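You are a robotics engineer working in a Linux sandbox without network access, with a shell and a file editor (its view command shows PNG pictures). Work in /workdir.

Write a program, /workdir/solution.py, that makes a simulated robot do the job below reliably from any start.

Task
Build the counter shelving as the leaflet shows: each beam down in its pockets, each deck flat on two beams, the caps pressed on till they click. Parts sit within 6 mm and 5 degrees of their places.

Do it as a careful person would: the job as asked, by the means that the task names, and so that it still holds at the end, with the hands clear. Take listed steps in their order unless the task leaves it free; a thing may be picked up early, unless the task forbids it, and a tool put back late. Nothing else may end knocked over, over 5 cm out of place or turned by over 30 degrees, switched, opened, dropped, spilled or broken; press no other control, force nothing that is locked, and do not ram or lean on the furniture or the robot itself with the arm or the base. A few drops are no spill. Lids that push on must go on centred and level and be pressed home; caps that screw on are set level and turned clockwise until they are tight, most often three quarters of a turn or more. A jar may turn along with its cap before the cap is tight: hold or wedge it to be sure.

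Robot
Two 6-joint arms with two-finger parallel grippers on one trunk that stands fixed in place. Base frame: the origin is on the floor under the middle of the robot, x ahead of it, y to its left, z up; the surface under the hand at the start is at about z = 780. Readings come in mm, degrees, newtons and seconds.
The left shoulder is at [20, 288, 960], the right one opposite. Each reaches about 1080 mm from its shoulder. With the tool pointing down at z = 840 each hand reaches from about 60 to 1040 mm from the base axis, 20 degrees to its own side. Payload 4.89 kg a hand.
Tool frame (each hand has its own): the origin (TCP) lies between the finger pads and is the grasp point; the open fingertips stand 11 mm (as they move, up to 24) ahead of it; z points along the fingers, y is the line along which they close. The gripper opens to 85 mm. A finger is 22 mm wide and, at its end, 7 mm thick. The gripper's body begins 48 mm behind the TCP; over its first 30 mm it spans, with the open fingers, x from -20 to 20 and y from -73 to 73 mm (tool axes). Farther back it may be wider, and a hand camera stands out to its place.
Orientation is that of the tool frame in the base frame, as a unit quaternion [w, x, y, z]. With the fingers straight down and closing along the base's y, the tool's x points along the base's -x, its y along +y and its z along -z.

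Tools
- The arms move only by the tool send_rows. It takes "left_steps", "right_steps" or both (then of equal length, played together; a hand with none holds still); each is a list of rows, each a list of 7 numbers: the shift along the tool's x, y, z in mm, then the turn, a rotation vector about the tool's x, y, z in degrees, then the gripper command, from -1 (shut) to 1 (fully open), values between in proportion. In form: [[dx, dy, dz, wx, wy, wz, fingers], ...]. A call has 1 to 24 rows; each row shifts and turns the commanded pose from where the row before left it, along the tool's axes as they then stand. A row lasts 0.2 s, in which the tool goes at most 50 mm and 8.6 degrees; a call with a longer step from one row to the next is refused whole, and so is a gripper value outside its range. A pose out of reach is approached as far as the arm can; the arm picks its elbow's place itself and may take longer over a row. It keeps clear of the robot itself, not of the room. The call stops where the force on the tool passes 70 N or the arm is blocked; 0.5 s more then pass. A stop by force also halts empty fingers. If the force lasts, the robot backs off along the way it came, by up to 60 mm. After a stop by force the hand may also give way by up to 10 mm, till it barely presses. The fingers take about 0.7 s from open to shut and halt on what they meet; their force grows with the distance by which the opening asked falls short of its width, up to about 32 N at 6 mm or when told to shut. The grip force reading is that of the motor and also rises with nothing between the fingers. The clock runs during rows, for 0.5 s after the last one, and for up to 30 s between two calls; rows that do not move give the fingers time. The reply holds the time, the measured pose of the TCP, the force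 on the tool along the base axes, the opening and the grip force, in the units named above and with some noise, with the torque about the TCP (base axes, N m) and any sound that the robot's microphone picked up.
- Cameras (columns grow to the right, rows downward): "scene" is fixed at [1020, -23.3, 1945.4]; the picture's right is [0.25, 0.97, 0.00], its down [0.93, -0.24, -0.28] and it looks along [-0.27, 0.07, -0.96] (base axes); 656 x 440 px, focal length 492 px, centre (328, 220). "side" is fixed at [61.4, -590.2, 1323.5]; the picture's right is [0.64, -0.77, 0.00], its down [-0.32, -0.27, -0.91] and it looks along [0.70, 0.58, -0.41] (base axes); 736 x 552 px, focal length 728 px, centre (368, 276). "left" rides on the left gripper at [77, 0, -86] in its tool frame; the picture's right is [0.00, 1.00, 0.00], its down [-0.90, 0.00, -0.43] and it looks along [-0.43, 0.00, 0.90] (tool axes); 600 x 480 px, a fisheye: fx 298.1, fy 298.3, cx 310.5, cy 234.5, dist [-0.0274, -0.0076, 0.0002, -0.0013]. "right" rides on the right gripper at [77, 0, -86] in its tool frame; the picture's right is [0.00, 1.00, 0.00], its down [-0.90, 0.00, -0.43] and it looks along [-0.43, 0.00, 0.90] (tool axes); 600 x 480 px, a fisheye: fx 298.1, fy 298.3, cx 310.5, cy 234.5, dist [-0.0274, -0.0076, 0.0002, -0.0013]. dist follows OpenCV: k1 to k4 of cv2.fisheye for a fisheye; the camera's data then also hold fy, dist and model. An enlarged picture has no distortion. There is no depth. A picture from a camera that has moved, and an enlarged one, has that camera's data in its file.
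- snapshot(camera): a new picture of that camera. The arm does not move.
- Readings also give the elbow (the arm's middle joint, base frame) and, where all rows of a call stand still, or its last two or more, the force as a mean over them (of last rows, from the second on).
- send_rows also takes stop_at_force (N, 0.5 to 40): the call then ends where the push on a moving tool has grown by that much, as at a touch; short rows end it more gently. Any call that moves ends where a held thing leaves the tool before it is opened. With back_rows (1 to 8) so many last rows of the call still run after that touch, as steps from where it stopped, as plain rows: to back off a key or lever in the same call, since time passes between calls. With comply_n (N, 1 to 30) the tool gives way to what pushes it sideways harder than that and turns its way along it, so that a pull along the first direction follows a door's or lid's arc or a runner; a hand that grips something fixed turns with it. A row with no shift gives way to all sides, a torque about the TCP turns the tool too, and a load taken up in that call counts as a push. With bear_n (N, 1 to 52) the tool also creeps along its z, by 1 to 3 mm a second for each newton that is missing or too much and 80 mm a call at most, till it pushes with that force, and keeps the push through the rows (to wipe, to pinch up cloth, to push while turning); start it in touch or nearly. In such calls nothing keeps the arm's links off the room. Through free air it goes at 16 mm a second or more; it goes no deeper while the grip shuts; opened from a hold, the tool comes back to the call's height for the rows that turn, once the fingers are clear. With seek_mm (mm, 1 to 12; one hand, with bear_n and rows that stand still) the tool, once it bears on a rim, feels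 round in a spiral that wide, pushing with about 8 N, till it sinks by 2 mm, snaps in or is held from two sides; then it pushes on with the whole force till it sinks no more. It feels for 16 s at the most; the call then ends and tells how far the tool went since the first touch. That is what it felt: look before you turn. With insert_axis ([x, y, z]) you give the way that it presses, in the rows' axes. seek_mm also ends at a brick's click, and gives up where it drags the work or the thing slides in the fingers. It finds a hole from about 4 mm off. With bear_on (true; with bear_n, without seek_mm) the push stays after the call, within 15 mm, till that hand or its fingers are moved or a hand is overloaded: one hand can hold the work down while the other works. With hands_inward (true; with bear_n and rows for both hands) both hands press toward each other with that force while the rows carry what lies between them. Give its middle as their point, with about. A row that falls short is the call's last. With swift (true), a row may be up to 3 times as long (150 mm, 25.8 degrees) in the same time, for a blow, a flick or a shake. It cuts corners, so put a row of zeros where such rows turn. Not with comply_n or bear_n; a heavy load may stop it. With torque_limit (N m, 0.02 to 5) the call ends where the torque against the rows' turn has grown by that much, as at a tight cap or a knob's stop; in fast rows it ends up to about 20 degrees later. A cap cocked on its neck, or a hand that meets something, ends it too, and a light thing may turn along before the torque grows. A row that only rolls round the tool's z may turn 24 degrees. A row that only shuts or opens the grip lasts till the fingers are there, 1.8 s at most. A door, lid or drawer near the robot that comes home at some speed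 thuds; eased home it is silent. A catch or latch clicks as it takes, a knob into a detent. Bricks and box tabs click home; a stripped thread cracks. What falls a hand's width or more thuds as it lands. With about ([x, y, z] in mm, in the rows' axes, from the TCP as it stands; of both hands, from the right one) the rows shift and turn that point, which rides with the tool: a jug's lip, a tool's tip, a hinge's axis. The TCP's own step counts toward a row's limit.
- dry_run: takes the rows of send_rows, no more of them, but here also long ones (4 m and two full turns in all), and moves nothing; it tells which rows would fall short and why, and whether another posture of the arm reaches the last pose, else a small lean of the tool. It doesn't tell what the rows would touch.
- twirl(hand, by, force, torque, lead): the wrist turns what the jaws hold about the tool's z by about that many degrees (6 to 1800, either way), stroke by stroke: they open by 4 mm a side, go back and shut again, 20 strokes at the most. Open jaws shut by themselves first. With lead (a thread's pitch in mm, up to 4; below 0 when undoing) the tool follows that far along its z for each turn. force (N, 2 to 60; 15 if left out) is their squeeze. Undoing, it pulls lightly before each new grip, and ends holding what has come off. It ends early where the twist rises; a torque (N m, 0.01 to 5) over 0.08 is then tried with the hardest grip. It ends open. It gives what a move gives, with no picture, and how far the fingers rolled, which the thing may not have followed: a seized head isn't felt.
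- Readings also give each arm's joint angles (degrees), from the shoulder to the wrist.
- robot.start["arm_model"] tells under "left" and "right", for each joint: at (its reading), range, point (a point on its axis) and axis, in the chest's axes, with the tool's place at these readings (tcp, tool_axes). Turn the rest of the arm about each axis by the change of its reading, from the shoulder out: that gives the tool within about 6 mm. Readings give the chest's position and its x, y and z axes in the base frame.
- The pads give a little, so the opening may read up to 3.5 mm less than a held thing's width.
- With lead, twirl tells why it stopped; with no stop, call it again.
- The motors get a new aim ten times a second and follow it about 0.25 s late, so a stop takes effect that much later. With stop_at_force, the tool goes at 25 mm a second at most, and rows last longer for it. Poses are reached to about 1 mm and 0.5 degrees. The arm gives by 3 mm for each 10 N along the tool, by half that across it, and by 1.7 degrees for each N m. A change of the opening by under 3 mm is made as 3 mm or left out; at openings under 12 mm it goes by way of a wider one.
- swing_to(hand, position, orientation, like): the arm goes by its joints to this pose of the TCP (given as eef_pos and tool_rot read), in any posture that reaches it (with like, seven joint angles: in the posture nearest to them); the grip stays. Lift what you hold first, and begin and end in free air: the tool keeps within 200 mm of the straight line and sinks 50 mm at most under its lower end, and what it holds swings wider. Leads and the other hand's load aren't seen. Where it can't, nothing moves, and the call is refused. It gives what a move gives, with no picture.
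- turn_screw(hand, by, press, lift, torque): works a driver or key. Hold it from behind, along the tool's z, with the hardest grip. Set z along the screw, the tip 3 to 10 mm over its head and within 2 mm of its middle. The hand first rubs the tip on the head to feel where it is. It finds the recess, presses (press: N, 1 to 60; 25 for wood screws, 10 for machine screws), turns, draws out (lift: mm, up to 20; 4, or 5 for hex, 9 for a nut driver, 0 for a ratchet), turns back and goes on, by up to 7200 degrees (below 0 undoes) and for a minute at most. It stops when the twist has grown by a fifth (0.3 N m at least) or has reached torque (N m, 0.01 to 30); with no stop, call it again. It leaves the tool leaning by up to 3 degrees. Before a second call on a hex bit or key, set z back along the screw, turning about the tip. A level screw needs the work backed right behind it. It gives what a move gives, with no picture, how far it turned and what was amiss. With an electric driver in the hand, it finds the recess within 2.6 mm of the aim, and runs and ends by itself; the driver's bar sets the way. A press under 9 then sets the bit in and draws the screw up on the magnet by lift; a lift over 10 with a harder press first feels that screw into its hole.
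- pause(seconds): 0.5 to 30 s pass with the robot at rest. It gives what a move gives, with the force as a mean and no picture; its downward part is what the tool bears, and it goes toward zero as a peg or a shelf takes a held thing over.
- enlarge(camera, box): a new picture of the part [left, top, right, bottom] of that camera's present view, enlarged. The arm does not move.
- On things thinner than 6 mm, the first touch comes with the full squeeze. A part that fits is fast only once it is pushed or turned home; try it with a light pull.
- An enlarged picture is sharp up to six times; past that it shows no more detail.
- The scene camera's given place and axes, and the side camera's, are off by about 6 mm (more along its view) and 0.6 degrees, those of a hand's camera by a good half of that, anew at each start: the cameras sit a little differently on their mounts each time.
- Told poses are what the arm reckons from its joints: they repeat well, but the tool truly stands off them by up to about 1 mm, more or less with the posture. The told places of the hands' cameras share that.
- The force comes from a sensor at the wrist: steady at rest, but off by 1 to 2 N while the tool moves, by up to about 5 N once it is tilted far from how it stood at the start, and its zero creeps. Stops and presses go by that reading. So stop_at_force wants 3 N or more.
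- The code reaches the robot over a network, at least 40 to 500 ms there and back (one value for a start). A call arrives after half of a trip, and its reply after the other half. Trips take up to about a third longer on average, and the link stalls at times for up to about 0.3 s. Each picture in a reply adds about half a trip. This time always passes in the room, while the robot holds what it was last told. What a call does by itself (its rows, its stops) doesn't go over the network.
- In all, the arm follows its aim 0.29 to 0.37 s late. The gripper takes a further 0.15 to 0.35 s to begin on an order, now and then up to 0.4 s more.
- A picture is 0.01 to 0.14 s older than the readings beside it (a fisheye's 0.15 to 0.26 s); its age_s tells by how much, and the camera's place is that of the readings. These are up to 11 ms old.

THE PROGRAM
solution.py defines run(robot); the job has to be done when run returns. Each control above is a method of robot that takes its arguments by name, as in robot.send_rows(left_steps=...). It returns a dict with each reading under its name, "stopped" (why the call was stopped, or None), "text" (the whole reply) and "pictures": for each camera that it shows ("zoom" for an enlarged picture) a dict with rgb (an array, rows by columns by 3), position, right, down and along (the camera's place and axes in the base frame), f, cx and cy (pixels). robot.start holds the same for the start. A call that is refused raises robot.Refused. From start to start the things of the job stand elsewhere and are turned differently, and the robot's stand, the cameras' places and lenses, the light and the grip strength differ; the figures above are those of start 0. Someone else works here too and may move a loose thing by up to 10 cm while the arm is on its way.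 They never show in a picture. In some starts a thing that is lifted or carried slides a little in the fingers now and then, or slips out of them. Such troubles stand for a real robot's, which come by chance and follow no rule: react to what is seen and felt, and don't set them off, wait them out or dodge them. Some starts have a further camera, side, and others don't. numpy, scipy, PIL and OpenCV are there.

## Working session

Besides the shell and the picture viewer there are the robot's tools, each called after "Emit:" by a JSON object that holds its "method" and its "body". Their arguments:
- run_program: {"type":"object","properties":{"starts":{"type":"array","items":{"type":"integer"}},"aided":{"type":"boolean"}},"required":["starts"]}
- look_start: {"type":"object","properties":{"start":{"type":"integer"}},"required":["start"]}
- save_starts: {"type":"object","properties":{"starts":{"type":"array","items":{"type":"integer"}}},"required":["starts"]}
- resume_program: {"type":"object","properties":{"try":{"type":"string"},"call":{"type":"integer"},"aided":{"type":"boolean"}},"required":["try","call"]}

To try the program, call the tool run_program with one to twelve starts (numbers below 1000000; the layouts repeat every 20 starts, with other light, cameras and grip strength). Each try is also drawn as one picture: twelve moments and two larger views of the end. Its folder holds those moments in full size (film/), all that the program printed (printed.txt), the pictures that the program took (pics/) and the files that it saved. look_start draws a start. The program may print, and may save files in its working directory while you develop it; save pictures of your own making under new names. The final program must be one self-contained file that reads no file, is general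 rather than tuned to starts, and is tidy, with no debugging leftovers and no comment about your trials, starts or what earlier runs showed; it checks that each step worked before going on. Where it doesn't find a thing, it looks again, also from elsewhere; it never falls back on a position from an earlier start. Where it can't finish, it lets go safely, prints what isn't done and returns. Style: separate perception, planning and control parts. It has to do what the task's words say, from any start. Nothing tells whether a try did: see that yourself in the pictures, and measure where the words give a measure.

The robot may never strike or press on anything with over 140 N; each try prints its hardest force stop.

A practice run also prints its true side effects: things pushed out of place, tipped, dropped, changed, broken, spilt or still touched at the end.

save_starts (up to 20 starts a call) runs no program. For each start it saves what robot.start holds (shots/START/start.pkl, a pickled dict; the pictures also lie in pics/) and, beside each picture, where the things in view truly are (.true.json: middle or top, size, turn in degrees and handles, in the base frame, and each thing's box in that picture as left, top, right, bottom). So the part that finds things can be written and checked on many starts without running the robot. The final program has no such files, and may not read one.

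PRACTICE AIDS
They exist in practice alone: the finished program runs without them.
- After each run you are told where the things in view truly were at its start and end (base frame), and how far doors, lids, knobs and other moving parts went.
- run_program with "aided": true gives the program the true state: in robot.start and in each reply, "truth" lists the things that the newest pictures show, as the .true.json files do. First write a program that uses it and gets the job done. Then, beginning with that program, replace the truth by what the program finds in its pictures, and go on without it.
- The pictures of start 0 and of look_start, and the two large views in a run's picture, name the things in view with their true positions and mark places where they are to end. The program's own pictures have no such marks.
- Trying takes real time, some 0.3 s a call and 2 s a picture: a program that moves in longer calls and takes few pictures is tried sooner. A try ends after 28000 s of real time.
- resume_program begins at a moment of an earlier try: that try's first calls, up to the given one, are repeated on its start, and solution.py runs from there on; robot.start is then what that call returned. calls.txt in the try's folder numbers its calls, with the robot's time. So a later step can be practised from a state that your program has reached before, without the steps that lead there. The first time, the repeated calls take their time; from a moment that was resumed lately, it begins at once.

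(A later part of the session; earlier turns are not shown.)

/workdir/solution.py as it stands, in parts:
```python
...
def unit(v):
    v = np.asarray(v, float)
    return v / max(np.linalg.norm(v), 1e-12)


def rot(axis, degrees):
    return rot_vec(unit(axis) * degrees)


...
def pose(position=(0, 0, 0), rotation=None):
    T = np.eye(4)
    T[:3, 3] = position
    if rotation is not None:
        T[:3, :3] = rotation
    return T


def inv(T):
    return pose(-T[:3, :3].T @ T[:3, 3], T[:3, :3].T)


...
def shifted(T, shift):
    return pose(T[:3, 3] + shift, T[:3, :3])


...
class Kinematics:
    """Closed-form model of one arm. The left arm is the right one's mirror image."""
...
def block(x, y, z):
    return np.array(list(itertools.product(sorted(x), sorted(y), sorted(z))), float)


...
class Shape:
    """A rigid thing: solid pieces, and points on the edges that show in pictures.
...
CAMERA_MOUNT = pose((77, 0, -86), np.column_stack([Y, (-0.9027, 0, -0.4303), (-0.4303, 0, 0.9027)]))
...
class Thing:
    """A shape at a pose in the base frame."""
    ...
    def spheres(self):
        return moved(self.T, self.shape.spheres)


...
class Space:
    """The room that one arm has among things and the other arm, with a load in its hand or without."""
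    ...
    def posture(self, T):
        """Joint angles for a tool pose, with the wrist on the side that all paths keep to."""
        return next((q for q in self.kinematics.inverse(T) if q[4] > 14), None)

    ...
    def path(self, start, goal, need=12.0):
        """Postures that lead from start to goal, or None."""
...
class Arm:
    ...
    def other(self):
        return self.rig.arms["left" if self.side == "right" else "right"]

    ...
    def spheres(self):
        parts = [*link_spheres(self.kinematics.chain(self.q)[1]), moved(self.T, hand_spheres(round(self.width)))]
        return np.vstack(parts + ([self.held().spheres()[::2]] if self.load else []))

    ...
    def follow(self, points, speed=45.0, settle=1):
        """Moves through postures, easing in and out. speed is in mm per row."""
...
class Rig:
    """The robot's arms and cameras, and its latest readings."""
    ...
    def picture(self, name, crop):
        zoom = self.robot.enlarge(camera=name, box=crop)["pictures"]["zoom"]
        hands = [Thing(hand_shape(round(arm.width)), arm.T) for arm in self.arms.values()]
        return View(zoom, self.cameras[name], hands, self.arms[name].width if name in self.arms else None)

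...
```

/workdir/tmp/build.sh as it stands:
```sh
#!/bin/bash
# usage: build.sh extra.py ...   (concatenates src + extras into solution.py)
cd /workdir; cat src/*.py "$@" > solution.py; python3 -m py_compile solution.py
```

View /workdir/tmp/m1.png

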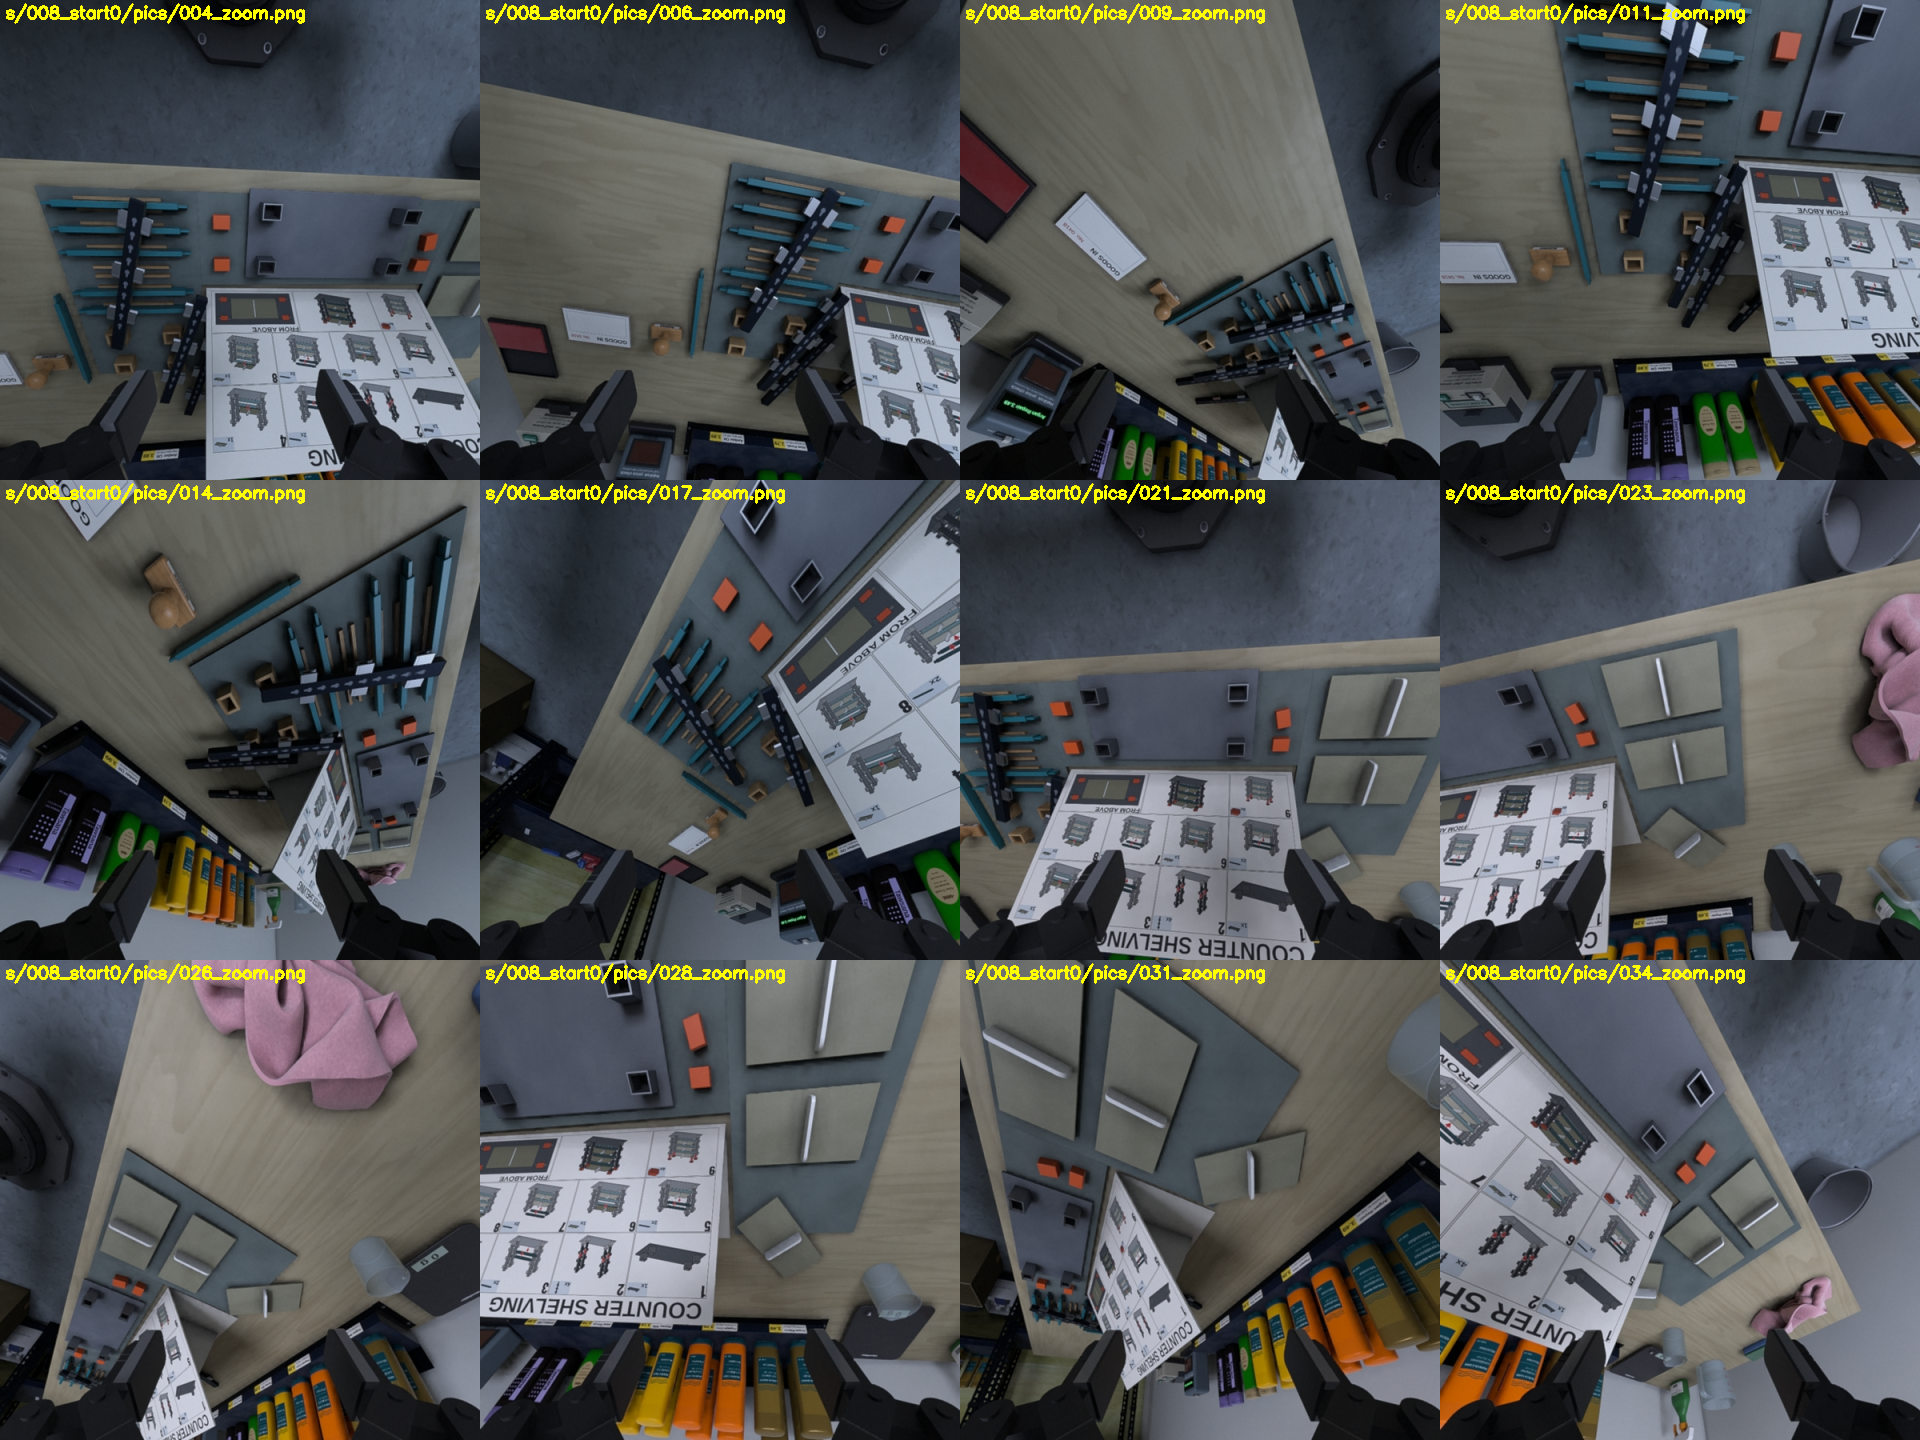

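View /workdir/tmp/m2.png

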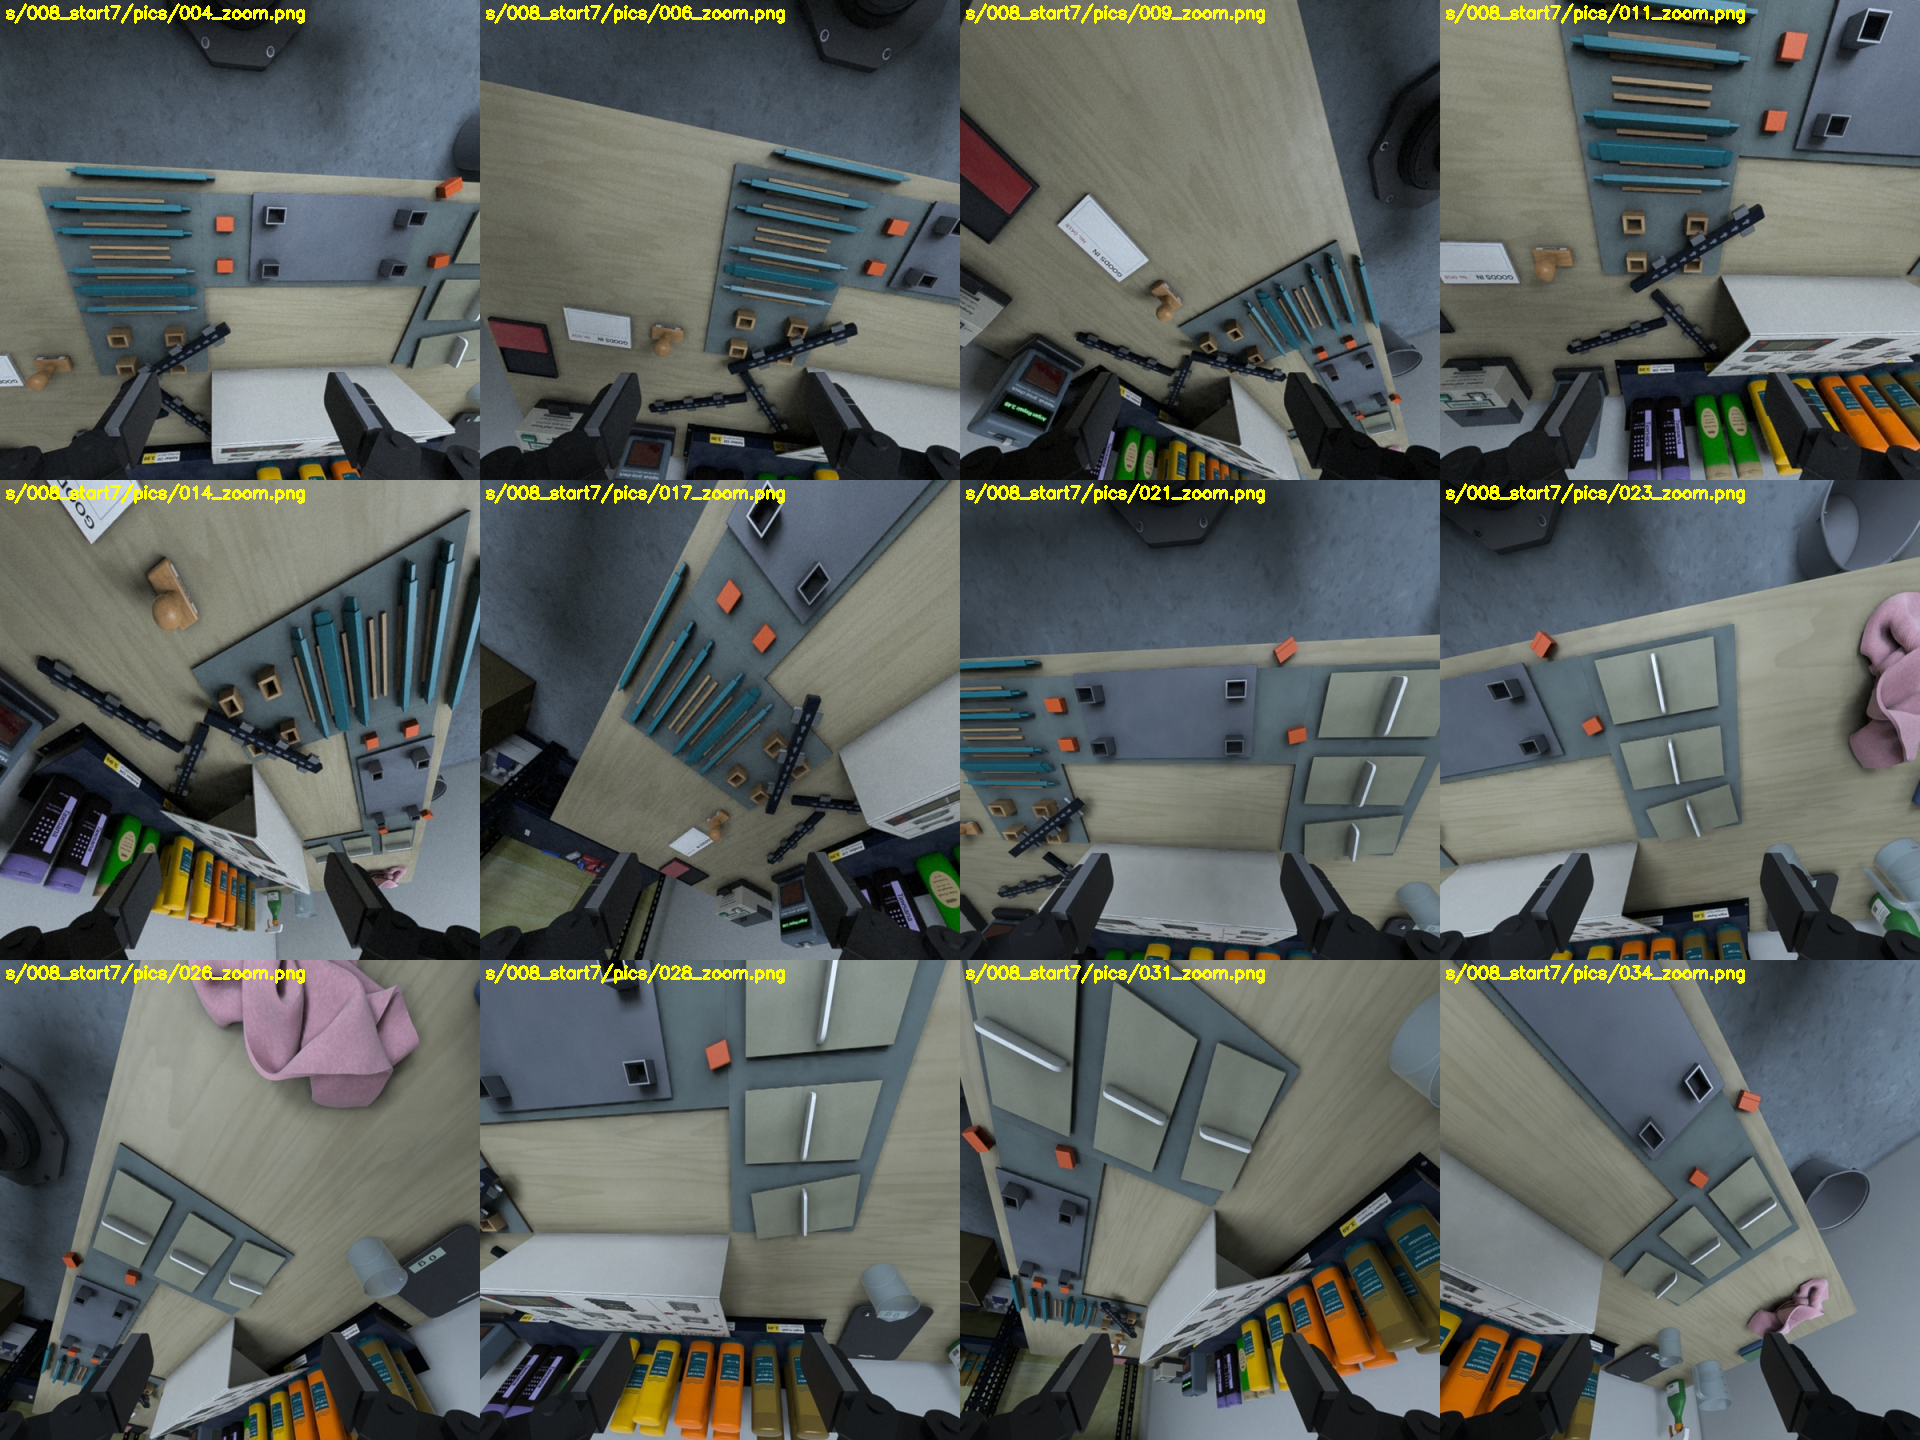

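```bash
cd /workdir && cat > tmp/e4.py <<'EOF'

import pickle
def aim_camera(eye,target,roll):
    z=unit(np.asarray(target,float)-eye)
    y=unit(np.cross(z,rot(Z,roll)@Y)); x=np.cross(y,z)
    return pose(eye,np.column_stack([x,y,z])@rot(X,-13))@inv(CAMERA_MOUNT)
SURVEY=[((640,-40,1180),(790,240),-45),((660,110,1170),(790,100),0),((690,420,1170),(820,380),5),((760,660,1140),(830,350),60),((870,540,1150),(990,210),65),((780,280,1200),(970,260),0)]
def run(robot):
    rig=Rig(robot); out=[]; truth=[]
    en=robot.enlarge
    class R:
        def __getattr__(s,n): return getattr(robot,n)
        def enlarge(s,**k):
            r=en(**k); truth.append(r.get('truth')); return r
    rig.robot=R()
    room=[Thing(Shape('room',[block((560,1500),(-1200,1200),(0,1045)),block((-200,150),(-600,600),(0,830))]),np.eye(4))]
    for side,s in (('right',-1),('left',1)):
        arm=rig.arms[side]
        for a in (arm.other,):
            sp=Space(a.kinematics,room,arm.spheres(),85)
            a.follow(sp.path(a.q,sp.posture(pose((400,-s*450,1150),np.diag([-1.,1,-1])))))
        sp=Space(arm.kinematics,room,arm.other.spheres(),85)
        for eye,tg,roll in SURVEY:
            T=aim_camera(np.array([eye[0],75+s*eye[1],eye[2]]),(tg[0],75+s*tg[1],790),-s*roll)
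            for back in (0,30,60,100):
                q=sp.posture(shifted(T,back*unit([-1,s*0.3,0])))
                if q is not None and q[2]>20: break
            p=q is not None and sp.path(arm.q,q)
            if not p: print('no path',side,eye); continue
            arm.follow(p,settle=2)
            v=rig.picture(side,[130,5,490,355])
            out.append((side,v.opening,[b.T for b in v.blockers]))
    pickle.dump(out,open('survey.pkl','wb')); pickle.dump(truth,open('truth.pkl','wb'))
EOF
tmp/build.sh tmp/e4.py && cat > tmp/chk.py <<'EOF'
import sys,pickle; sys.path.insert(0,'/workdir')
from solution import *
st=pickle.load(open('shots/0/start.pkl','rb'))
room=[Thing(Shape('room',[block((560,1500),(-1200,1200),(0,1045)),block((-200,150),(-600,600),(0,830))]),np.eye(4))]
for side,s in (('right',-1),('left',1)):
    k=Kinematics(side,st); sp=Space(k,room,np.array([[0,0,0,1.]]),85)
    for eye,tg,roll in SURVEY:
        T=aim_camera(np.array([eye[0],75+s*eye[1],eye[2]]),(tg[0],75+s*tg[1],790),-s*roll)
        for back in (0,30,60,100):
            q=sp.posture(shifted(T,back*unit([-1,s*0.3,0])))
            if q is not None and q[2]>20: break
        print(side,back,q is not None and (q.round(),round(sp.room(q))),T[:3,3].round())
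EOF
python3 tmp/chk.py
```

```text
right 30 (array([ 34.,  44.,  31.,  70., 117.,  85.]), 30) [ 702.   27. 1137.]
right 0 (array([20., 38., 49., 93., 91., 20.]), 30) [ 746.  -32. 1093.]
right 0 (array([ -5.,  26.,  66.,  99.,  85., -11.]), 30) [ 776. -330. 1094.]
right 0 (array([-25.,  35.,  53.,  77.,  61., -92.]), 30) [ 796. -482. 1103.]
right 0 (array([-14.,  48.,  31.,  82.,  58., -80.]), 30) [ 911. -362. 1117.]
right 0 (array([ 6., 45., 33., 90., 89.,  5.]), 30) [ 874. -201. 1133.]
left 0 (array([ 23.,  31.,  55.,  85., 117.,  73.]), 30) [ 702.  123. 1137.]
left 0 (array([ 8., 27., 65., 99., 90.,  8.]), 30) [ 746.  182. 1093.]
left 0 (array([-18.,  26.,  66.,  97.,  84., -24.]), 30) [ 776.  480. 1094.]
left 0 (array([ -34.,   45.,   33.,   63.,   63., -103.]), 30) [ 796.  632. 1103.]
left 30 (array([-25.,  49.,  27.,  72.,  58., -93.]), 30) [ 911.  512. 1117.]
left 0 (array([-6., 39., 43., 94., 86., -6.]), 30) [ 874.  351. 1133.]
```

Emit:
{"method": "run_program", "body": {"starts": [0,1,2,3,4,5,6,7,8,9], "aided": true}}

```text
start 0: the program ran to its end; ended at 50 s after 26 calls; force stops 0; side effects: none; picture: runs/009_start0/film.png
truly, at the start (base frame, mm): shelving post middle [956.0, -131.0, 794.0], turned -108.0 degrees; shelving post middle [980.0, 3.0, 789.0], turned -117.0 degrees; shelving post middle [726.0, -234.0, 821.0], turned 72.0 degrees; shelving post middle [866.0, -162.0, 825.0], turned 68.0 degrees; shelving beam middle [781.0, -230.0, 799.0], turned -90.0 degrees; shelving beam middle [747.0, -230.0, 799.0], turned -90.0 degrees; shelving beam middle [854.0, -363.0, 791.0], turned 0.0 degrees; shelving beam middle [681.0, -230.0, 799.0], turned -90.0 degrees; shelving beam middle [648.0, -230.0, 799.0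], turned -90.0 degrees; shelving beam middle [615.0, -230.0, 799.0], turned -90.0 degrees; shelving deck middle [649.0, 425.0, 806.0], turned -90.0 degrees; shelving deck middle [765.0, 425.0, 806.0], turned -90.0 degrees; shelving deck middle [953.0, 409.0, 803.0], turned -142.0 degrees; post cap middle [660.0, 281.0, 797.0], turned 12.0 degrees; post cap middle [700.0, 282.0, 797.0], turned -90.0 degrees; post cap middle [635.0, -82.0, 797.0], turned -90.0 degrees
truly, at the end (base frame, mm): shelving post middle [956.0, -131.0, 794.0], turned -108.0 degrees; shelving post middle [980.0, 3.0, 789.0], turned -117.0 degrees; shelving post middle [726.0, -234.0, 821.0], turned 72.0 degrees; shelving post middle [866.0, -162.0, 825.0], turned 68.0 degrees; shelving beam middle [781.0, -230.0, 799.0], turned -90.0 degrees; shelving beam middle [747.0, -230.0, 799.0], turned -90.0 degrees; shelving beam middle [854.0, -363.0, 791.0], turned 0.0 degrees; shelving beam middle [681.0, -230.0, 799.0], turned -90.0 degrees; shelving beam middle [648.0, -230.0, 799.0], turned -90.0 degrees; shelving beam middle [615.0, -230.0, 799.0], turned -90.0 degrees; shelving deck middle [649.0, 425.0, 806.0], turned -90.0 degrees; shelving deck middle [765.0, 425.0, 806.0], turned -90.0 degrees; shelving deck middle [953.0, 409.0, 803.0], turned -142.0 degrees; post cap middle [660.0, 281.0, 797.0], turned 12.0 degrees; post cap middle [700.0, 282.0, 797.0], turned -90.0 degrees; post cap middle [635.0, -82.0, 797.0], turned -90.0 degrees

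start 1: the program ran to its end; ended at 51 s after 26 calls; force stops 0; side effects: none; picture: runs/009_start1/film.png
truly, at the start (base frame, mm): shelving post middle [766.0, -180.0, 816.0], turned 43.0 degrees; shelving post middle [1010.0, -113.0, 787.0], turned -175.0 degrees; shelving post middle [964.0, -234.0, 790.0], turned 173.0 degrees; shelving post middle [857.0, -544.0, 802.0], turned 77.0 degrees; shelving beam middle [781.0, -279.0, 799.0], turned -90.0 degrees; shelving beam middle [748.0, -279.0, 799.0], turned -90.0 degrees; shelving beam middle [714.0, -280.0, 799.0], turned -90.0 degrees; shelving beam middle [681.0, -280.0, 799.0], turned -90.0 degrees; shelving beam middle [648.0, -280.0, 799.0], turned -90.0 degrees; shelving beam middle [598.0, -319.0, 799.0], turned -81.0 degrees; shelving deck middle [622.0, 366.0, 806.0], turned 88.0 degrees; shelving deck middle [761.0, 376.0, 806.0], turned -90.0 degrees; shelving deck middle [889.0, 386.0, 806.0], turned -114.0 degrees; post cap middle [583.0, 212.0, 793.0], turned 6.0 degrees; post cap middle [687.0, 253.0, 797.0], turned -152.0 degrees; post cap middle [634.0, -132.0, 797.0], turned -90.0 degrees
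truly, at the end (base frame, mm): shelving post middle [766.0, -180.0, 816.0], turned 43.0 degrees; shelving post middle [1010.0, -113.0, 787.0], turned -175.0 degrees; shelving post middle [964.0, -234.0, 790.0], turned 173.0 degrees; shelving post middle [857.0, -544.0, 802.0], turned 77.0 degrees; shelving beam middle [781.0, -279.0, 799.0], turned -90.0 degrees; shelving beam middle [748.0, -279.0, 799.0], turned -90.0 degrees; shelving beam middle [714.0, -280.0, 799.0], turned -90.0 degrees; shelving beam middle [681.0, -280.0, 799.0], turned -90.0 degrees; shelving beam middle [648.0, -280.0, 799.0], turned -90.0 degrees; shelving beam middle [598.0, -319.0, 799.0], turned -81.0 degrees; shelving deck middle [622.0, 366.0, 806.0], turned 88.0 degrees; shelving deck middle [761.0, 376.0, 806.0], turned -90.0 degrees; shelving deck middle [889.0, 386.0, 806.0], turned -114.0 degrees; post cap middle [583.0, 212.0, 793.0], turned 6.0 degrees; post cap middle [687.0, 253.0, 797.0], turned -152.0 degrees; post cap middle [634.0, -132.0, 797.0], turned -90.0 degrees

start 2: the program ran to its end; ended at 53 s after 26 calls; force stops 0; side effects: none; picture: runs/009_start2/film.png
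truly, at the start (base frame, mm): shelving post middle [834.0, -299.0, 823.0], turned -97.0 degrees; shelving post middle [976.0, -246.0, 793.0], turned -78.0 degrees; shelving post middle [836.0, -358.0, 913.0], turned -38.0 degrees; shelving post middle [1002.0, -65.0, 787.0], turned 17.0 degrees; shelving beam middle [776.0, -280.0, 801.0], turned -90.0 degrees; shelving beam middle [747.0, -280.0, 799.0], turned -90.0 degrees; shelving beam middle [714.0, -280.0, 799.0], turned -90.0 degrees; shelving beam middle [681.0, -280.0, 799.0], turned -90.0 degrees; shelving beam middle [648.0, -280.0, 799.0], turned -90.0 degrees; shelving beam middle [615.0, -280.0, 799.0], turned -90.0 degrees; shelving deck middle [647.0, 375.0, 806.0], turned -90.0 degrees; shelving deck middle [761.0, 376.0, 806.0], turned -90.0 degrees; shelving deck middle [933.0, 428.0, 803.0], turned 128.0 degrees; post cap middle [608.0, 227.0, 797.0], turned -82.0 degrees; post cap middle [578.0, 275.0, 789.0], turned -76.0 degrees; post cap middle [634.0, -132.0, 797.0], turned -90.0 degrees
truly, at the end (base frame, mm): shelving post middle [834.0, -299.0, 823.0], turned -97.0 degrees; shelving post middle [976.0, -246.0, 793.0], turned -78.0 degrees; shelving post middle [836.0, -358.0, 913.0], turned -38.0 degrees; shelving post middle [1002.0, -65.0, 787.0], turned 17.0 degrees; shelving beam middle [776.0, -280.0, 801.0], turned -90.0 degrees; shelving beam middle [747.0, -280.0, 799.0], turned -90.0 degrees; shelving beam middle [714.0, -280.0, 799.0], turned -90.0 degrees; shelving beam middle [681.0, -280.0, 799.0], turned -90.0 degrees; shelving beam middle [648.0, -280.0, 799.0], turned -90.0 degrees; shelving beam middle [615.0, -280.0, 799.0], turned -90.0 degrees; shelving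 deck middle [647.0, 375.0, 806.0], turned -90.0 degrees; shelving deck middle [761.0, 376.0, 806.0], turned -90.0 degrees; shelving deck middle [933.0, 428.0, 803.0], turned 128.0 degrees; post cap middle [608.0, 227.0, 797.0], turned -82.0 degrees; post cap middle [578.0, 275.0, 789.0], turned -76.0 degrees; post cap middle [634.0, -132.0, 797.0], turned -90.0 degrees

start 3: the program ran to its end; ended at 45 s after 26 calls; force stops 0; side effects: none; picture: runs/009_start3/film.png
truly, at the start (base frame, mm): shelving post middle [1002.0, -123.0, 787.0], turned 17.0 degrees; shelving post middle [959.0, -197.0, 790.0], turned -177.0 degrees; shelving post middle [900.0, -268.0, 825.0], turned 96.0 degrees; shelving post middle [894.0, -333.0, 913.0], turned 173.0 degrees; shelving beam middle [781.0, -230.0, 799.0], turned -90.0 degrees; shelving beam middle [747.0, -230.0, 799.0], turned -90.0 degrees; shelving beam middle [715.0, -230.0, 799.0], turned -90.0 degrees; shelving beam middle [682.0, -230.0, 799.0], turned -90.0 degrees; shelving beam middle [578.0, -218.0, 791.0], turned -86.0 degrees; shelving beam middle [616.0, -230.0, 799.0], turned -90.0 degrees; shelving deck middle [638.0, 520.0, 803.0], turned -96.0 degrees; shelving deck middle [762.0, 425.0, 806.0], turned -90.0 degrees; shelving deck middle [962.0, 453.0, 803.0], turned -169.0 degrees; post cap middle [586.0, 374.0, 794.0], turned -1.0 degrees; post cap middle [605.0, 291.0, 797.0], turned -7.0 degrees; post cap middle [635.0, -82.0, 797.0], turned -90.0 degrees
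truly, at the end (base frame, mm): shelving post middle [1002.0, -123.0, 787.0], turned 17.0 degrees; shelving post middle [959.0, -197.0, 790.0], turned -177.0 degrees; shelving post middle [900.0, -268.0, 825.0], turned 96.0 degrees; shelving post middle [894.0, -333.0, 913.0], turned 173.0 degrees; shelving beam middle [781.0, -230.0, 799.0], turned -90.0 degrees; shelving beam middle [747.0, -230.0, 799.0], turned -90.0 degrees; shelving beam middle [715.0, -230.0, 799.0], turned -90.0 degrees; shelving beam middle [682.0, -230.0, 799.0], turned -90.0 degrees; shelving beam middle [578.0, -218.0, 791.0], turned -86.0 degrees; shelving beam middle [616.0, -230.0, 799.0], turned -90.0 degrees; shelving deck middle [638.0, 520.0, 803.0], turned -96.0 degrees; shelving deck middle [762.0, 425.0, 806.0], turned -90.0 degrees; shelving deck middle [962.0, 453.0, 803.0], turned -169.0 degrees; post cap middle [586.0, 374.0, 794.0], turned -1.0 degrees; post cap middle [605.0, 291.0, 797.0], turned -7.0 degrees; post cap middle [635.0, -82.0, 797.0], turned -90.0 degrees

start 4: the program ran to its end; ended at 47 s after 26 calls; force stops 0; side effects: none; picture: runs/009_start4/film.png
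truly, at the start (base frame, mm): shelving post middle [840.0, -315.0, 825.0], turned -92.0 degrees; shelving post middle [981.0, -42.0, 789.0], turned 79.0 degrees; shelving post middle [963.0, -177.0, 789.0], turned 13.0 degrees; shelving post middle [750.0, -168.0, 819.0], turned -122.0 degrees; shelving beam middle [780.0, -280.0, 799.0], turned -90.0 degrees; shelving beam middle [747.0, -280.0, 799.0], turned -90.0 degrees; shelving beam middle [714.0, -280.0, 799.0], turned -90.0 degrees; shelving beam middle [681.0, -280.0, 799.0], turned -90.0 degrees; shelving beam middle [648.0, -280.0, 799.0], turned -90.0 degrees; shelving beam middle [615.0, -280.0, 799.0], turned -90.0 degrees; shelving deck middle [649.0, 375.0, 806.0], turned -90.0 degrees; shelving deck middle [765.0, 375.0, 806.0], turned -90.0 degrees; shelving deck middle [928.0, 444.0, 803.0], turned -23.0 degrees; post cap middle [651.0, 246.0, 797.0], turned 146.0 degrees; post cap middle [700.0, 232.0, 797.0], turned -90.0 degrees; post cap middle [635.0, -132.0, 797.0], turned -90.0 degrees
truly, at the end (base frame, mm): shelving post middle [840.0, -315.0, 825.0], turned -92.0 degrees; shelving post middle [981.0, -42.0, 789.0], turned 79.0 degrees; shelving post middle [963.0, -177.0, 789.0], turned 13.0 degrees; shelving post middle [750.0, -168.0, 819.0], turned -122.0 degrees; shelving beam middle [780.0, -280.0, 799.0], turned -90.0 degrees; shelving beam middle [747.0, -280.0, 799.0], turned -90.0 degrees; shelving beam middle [714.0, -280.0, 799.0], turned -90.0 degrees; shelving beam middle [681.0, -280.0, 799.0], turned -90.0 degrees; shelving beam middle [648.0, -280.0, 799.0], turned -90.0 degrees; shelving beam middle [615.0, -280.0, 799.0], turned -90.0 degrees; shelving deck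 middle [649.0, 375.0, 806.0], turned -90.0 degrees; shelving deck middle [765.0, 375.0, 806.0], turned -90.0 degrees; shelving deck middle [928.0, 444.0, 803.0], turned -23.0 degrees; post cap middle [651.0, 246.0, 797.0], turned 146.0 degrees; post cap middle [700.0, 232.0, 797.0], turned -90.0 degrees; post cap middle [635.0, -132.0, 797.0], turned -90.0 degrees

start 5: the program ran to its end; ended at 44 s after 26 calls; force stops 0; side effects: none; picture: runs/009_start5/film.png
truly, at the start (base frame, mm): shelving post middle [855.0, -207.0, 913.0], turned -53.0 degrees; shelving post middle [972.0, -381.0, 787.0], turned 8.0 degrees; shelving post middle [864.0, -398.0, 798.0], turned -2.0 degrees; shelving post middle [978.0, -168.0, 789.0], turned 28.0 degrees; shelving beam middle [780.0, -280.0, 799.0], turned -90.0 degrees; shelving beam middle [747.0, -280.0, 799.0], turned -90.0 degrees; shelving beam middle [714.0, -280.0, 799.0], turned -90.0 degrees; shelving beam middle [681.0, -280.0, 799.0], turned -90.0 degrees; shelving beam middle [648.0, -280.0, 799.0], turned -90.0 degrees; shelving beam middle [615.0, -280.0, 799.0], turned -90.0 degrees; shelving deck middle [626.0, 381.0, 806.0], turned -78.0 degrees; shelving deck middle [765.0, 375.0, 806.0], turned -90.0 degrees; shelving deck middle [958.0, 401.0, 803.0], turned -7.0 degrees; post cap middle [606.0, 224.0, 797.0], turned -3.0 degrees; post cap middle [700.0, 232.0, 797.0], turned -90.0 degrees; post cap middle [635.0, -132.0, 797.0], turned -90.0 degrees
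truly, at the end (base frame, mm): shelving post middle [855.0, -207.0, 913.0], turned -53.0 degrees; shelving post middle [972.0, -381.0, 787.0], turned 8.0 degrees; shelving post middle [864.0, -398.0, 798.0], turned -2.0 degrees; shelving post middle [978.0, -168.0, 789.0], turned 28.0 degrees; shelving beam middle [780.0, -280.0, 799.0], turned -90.0 degrees; shelving beam middle [747.0, -280.0, 799.0], turned -90.0 degrees; shelving beam middle [714.0, -280.0, 799.0], turned -90.0 degrees; shelving beam middle [681.0, -280.0, 799.0], turned -90.0 degrees; shelving beam middle [648.0, -280.0, 799.0], turned -90.0 degrees; shelving beam middle [615.0, -280.0, 799.0], turned -90.0 degrees; shelving deck middle [626.0, 381.0, 806.0], turned -78.0 degrees; shelving deck middle [765.0, 375.0, 806.0], turned -90.0 degrees; shelving deck middle [958.0, 401.0, 803.0], turned -7.0 degrees; post cap middle [606.0, 224.0, 797.0], turned -3.0 degrees; post cap middle [700.0, 232.0, 797.0], turned -90.0 degrees; post cap middle [635.0, -132.0, 797.0], turned -90.0 degrees

start 6: the program ran to its end; ended at 44 s after 26 calls; force stops 0; side effects: none; picture: runs/009_start6/film.png
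truly, at the start (base frame, mm): shelving post middle [861.0, -397.0, 794.0], turned -59.0 degrees; shelving post middle [773.0, -139.0, 822.0], turned -144.0 degrees; shelving post middle [760.0, -382.0, 812.0], turned 136.0 degrees; shelving post middle [1010.0, -99.0, 787.0], turned 0.0 degrees; shelving beam middle [780.0, -279.0, 799.0], turned -90.0 degrees; shelving beam middle [746.0, -279.0, 799.0], turned -90.0 degrees; shelving beam middle [713.0, -280.0, 799.0], turned -90.0 degrees; shelving beam middle [680.0, -280.0, 799.0], turned -90.0 degrees; shelving beam middle [647.0, -280.0, 799.0], turned -90.0 degrees; shelving beam middle [614.0, -280.0, 799.0], turned -90.0 degrees; shelving deck middle [637.0, 419.0, 806.0], turned -101.0 degrees; shelving deck middle [759.0, 376.0, 806.0], turned -90.0 degrees; shelving deck middle [941.0, 386.0, 803.0], turned 32.0 degrees; post cap middle [581.0, 285.0, 793.0], turned 160.0 degrees; post cap middle [649.0, 296.0, 797.0], turned -144.0 degrees; post cap middle [634.0, -132.0, 797.0], turned -90.0 degrees
truly, at the end (base frame, mm): shelving post middle [861.0, -397.0, 794.0], turned -59.0 degrees; shelving post middle [773.0, -139.0, 822.0], turned -144.0 degrees; shelving post middle [760.0, -382.0, 812.0], turned 136.0 degrees; shelving post middle [1010.0, -99.0, 787.0], turned 0.0 degrees; shelving beam middle [780.0, -279.0, 799.0], turned -90.0 degrees; shelving beam middle [746.0, -279.0, 799.0], turned -90.0 degrees; shelving beam middle [713.0, -280.0, 799.0], turned -90.0 degrees; shelving beam middle [680.0, -280.0, 799.0], turned -90.0 degrees; shelving beam middle [647.0, -280.0, 799.0], turned -90.0 degrees; shelving beam middle [614.0, -280.0, 799.0], turned -90.0 degrees; shelving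 deck middle [637.0, 419.0, 806.0], turned -101.0 degrees; shelving deck middle [759.0, 376.0, 806.0], turned -90.0 degrees; shelving deck middle [941.0, 386.0, 803.0], turned 32.0 degrees; post cap middle [581.0, 285.0, 793.0], turned 160.0 degrees; post cap middle [649.0, 296.0, 797.0], turned -144.0 degrees; post cap middle [634.0, -132.0, 797.0], turned -90.0 degrees

start 7: the program ran to its end; ended at 45 s after 26 calls; force stops 0; side effects: none; picture: runs/009_start7/film.png
truly, at the start (base frame, mm): shelving post middle [1096.0, -337.0, 787.0], turned -160.0 degrees; shelving post middle [1074.0, -169.0, 787.0], turned 128.0 degrees; shelving post middle [1010.0, 46.0, 787.0], turned 153.0 degrees; shelving post middle [872.0, -181.0, 825.0], turned -146.0 degrees; shelving beam middle [776.0, -229.0, 801.0], turned -90.0 degrees; shelving beam middle [742.0, -230.0, 799.0], turned -90.0 degrees; shelving beam middle [710.0, -230.0, 801.0], turned -90.0 degrees; shelving beam middle [575.0, -193.0, 791.0], turned 90.0 degrees; shelving beam middle [648.0, -230.0, 799.0], turned -90.0 degrees; shelving beam middle [615.0, -230.0, 799.0], turned -90.0 degrees; shelving deck middle [648.0, 425.0, 806.0], turned -90.0 degrees; shelving deck middle [767.0, 425.0, 806.0], turned -90.0 degrees; shelving deck middle [888.0, 441.0, 806.0], turned 99.0 degrees; post cap middle [574.0, 276.0, 790.0], turned 125.0 degrees; post cap middle [688.0, 308.0, 797.0], turned -76.0 degrees; post cap middle [635.0, -82.0, 797.0], turned -90.0 degrees
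truly, at the end (base frame, mm): shelving post middle [1096.0, -337.0, 787.0], turned -160.0 degrees; shelving post middle [1074.0, -169.0, 787.0], turned 128.0 degrees; shelving post middle [1010.0, 46.0, 787.0], turned 153.0 degrees; shelving post middle [872.0, -181.0, 825.0], turned -146.0 degrees; shelving beam middle [776.0, -229.0, 801.0], turned -90.0 degrees; shelving beam middle [742.0, -230.0, 799.0], turned -90.0 degrees; shelving beam middle [710.0, -230.0, 801.0], turned -90.0 degrees; shelving beam middle [575.0, -193.0, 791.0], turned 90.0 degrees; shelving beam middle [648.0, -230.0, 799.0], turned -90.0 degrees; shelving beam middle [615.0, -230.0, 799.0], turned -90.0 degrees; shelving deck middle [648.0, 425.0, 806.0], turned -90.0 degrees; shelving deck middle [767.0, 425.0, 806.0], turned -90.0 degrees; shelving deck middle [888.0, 441.0, 806.0], turned 99.0 degrees; post cap middle [574.0, 276.0, 790.0], turned 125.0 degrees; post cap middle [688.0, 308.0, 797.0], turned -76.0 degrees; post cap middle [635.0, -82.0, 797.0], turned -90.0 degrees

start 8: the program ran to its end; ended at 42 s after 26 calls; force stops 0; side effects: none; picture: runs/009_start8/film.png
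truly, at the start (base frame, mm): shelving post middle [974.0, -42.0, 789.0], turned -122.0 degrees; shelving post middle [948.0, -149.0, 794.0], turned -113.0 degrees; shelving post middle [977.0, -242.0, 905.0], turned -6.0 degrees; shelving post middle [894.0, -352.0, 793.0], turned 101.0 degrees; shelving beam middle [780.0, -230.0, 799.0], turned -90.0 degrees; shelving beam middle [747.0, -230.0, 799.0], turned -90.0 degrees; shelving beam middle [714.0, -230.0, 799.0], turned -90.0 degrees; shelving beam middle [681.0, -230.0, 799.0], turned -90.0 degrees; shelving beam middle [648.0, -230.0, 799.0], turned -90.0 degrees; shelving beam middle [615.0, -230.0, 799.0], turned -90.0 degrees; shelving deck middle [649.0, 425.0, 806.0], turned -90.0 degrees; shelving deck middle [765.0, 425.0, 806.0], turned -90.0 degrees; shelving deck middle [981.0, 437.0, 803.0], turned 37.0 degrees; post cap middle [581.0, 315.0, 789.0], turned -111.0 degrees; post cap middle [688.0, 269.0, 797.0], turned 155.0 degrees; post cap middle [635.0, -82.0, 797.0], turned -90.0 degrees
truly, at the end (base frame, mm): shelving post middle [974.0, -42.0, 789.0], turned -122.0 degrees; shelving post middle [948.0, -149.0, 794.0], turned -113.0 degrees; shelving post middle [977.0, -242.0, 905.0], turned -6.0 degrees; shelving post middle [894.0, -352.0, 793.0], turned 101.0 degrees; shelving beam middle [780.0, -230.0, 799.0], turned -90.0 degrees; shelving beam middle [747.0, -230.0, 799.0], turned -90.0 degrees; shelving beam middle [714.0, -230.0, 799.0], turned -90.0 degrees; shelving beam middle [681.0, -230.0, 799.0], turned -90.0 degrees; shelving beam middle [648.0, -230.0, 799.0], turned -90.0 degrees; shelving beam middle [615.0, -230.0, 799.0], turned -90.0 degrees; shelving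 deck middle [649.0, 425.0, 806.0], turned -90.0 degrees; shelving deck middle [765.0, 425.0, 806.0], turned -90.0 degrees; shelving deck middle [981.0, 437.0, 803.0], turned 37.0 degrees; post cap middle [581.0, 315.0, 789.0], turned -111.0 degrees; post cap middle [688.0, 269.0, 797.0], turned 155.0 degrees; post cap middle [635.0, -82.0, 797.0], turned -90.0 degrees

start 9: the program ran to its end; ended at 45 s after 26 calls; force stops 0; side effects: none; picture: runs/009_start9/film.png
truly, at the start (base frame, mm): shelving post middle [712.0, -173.0, 829.0], turned -115.0 degrees; shelving post middle [816.0, -257.0, 826.0], turned 75.0 degrees; shelving post middle [981.0, -4.0, 789.0], turned 31.0 degrees; shelving post middle [773.0, -262.0, 821.0], turned -153.0 degrees; shelving beam middle [780.0, -280.0, 799.0], turned -90.0 degrees; shelving beam middle [747.0, -280.0, 799.0], turned -90.0 degrees; shelving beam middle [714.0, -280.0, 799.0], turned -90.0 degrees; shelving beam middle [681.0, -280.0, 799.0], turned -90.0 degrees; shelving beam middle [811.0, -283.0, 799.0], turned 88.0 degrees; shelving beam middle [615.0, -280.0, 799.0], turned -90.0 degrees; shelving deck middle [649.0, 375.0, 806.0], turned -90.0 degrees; shelving deck middle [765.0, 375.0, 806.0], turned -90.0 degrees; shelving deck middle [900.0, 390.0, 806.0], turned 108.0 degrees; post cap middle [580.0, 255.0, 793.0], turned 118.0 degrees; post cap middle [637.0, 251.0, 797.0], turned -44.0 degrees; post cap middle [635.0, -130.0, 797.0], turned -91.0 degrees
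truly, at the end (base frame, mm): shelving post middle [712.0, -173.0, 829.0], turned -115.0 degrees; shelving post middle [816.0, -257.0, 826.0], turned 75.0 degrees; shelving post middle [981.0, -4.0, 789.0], turned 31.0 degrees; shelving post middle [773.0, -262.0, 821.0], turned -153.0 degrees; shelving beam middle [780.0, -280.0, 799.0], turned -90.0 degrees; shelving beam middle [747.0, -280.0, 799.0], turned -90.0 degrees; shelving beam middle [714.0, -280.0, 799.0], turned -90.0 degrees; shelving beam middle [681.0, -280.0, 799.0], turned -90.0 degrees; shelving beam middle [811.0, -283.0, 799.0], turned 88.0 degrees; shelving beam middle [615.0, -280.0, 799.0], turned -90.0 degrees; shelving deck middle [649.0, 375.0, 806.0], turned -90.0 degrees; shelving deck middle [765.0, 375.0, 806.0], turned -90.0 degrees; shelving deck middle [900.0, 390.0, 806.0], turned 108.0 degrees; post cap middle [580.0, 255.0, 793.0], turned 118.0 degrees; post cap middle [637.0, 251.0, 797.0], turned -44.0 degrees; post cap middle [635.0, -130.0, 797.0], turned -91.0 degrees
```

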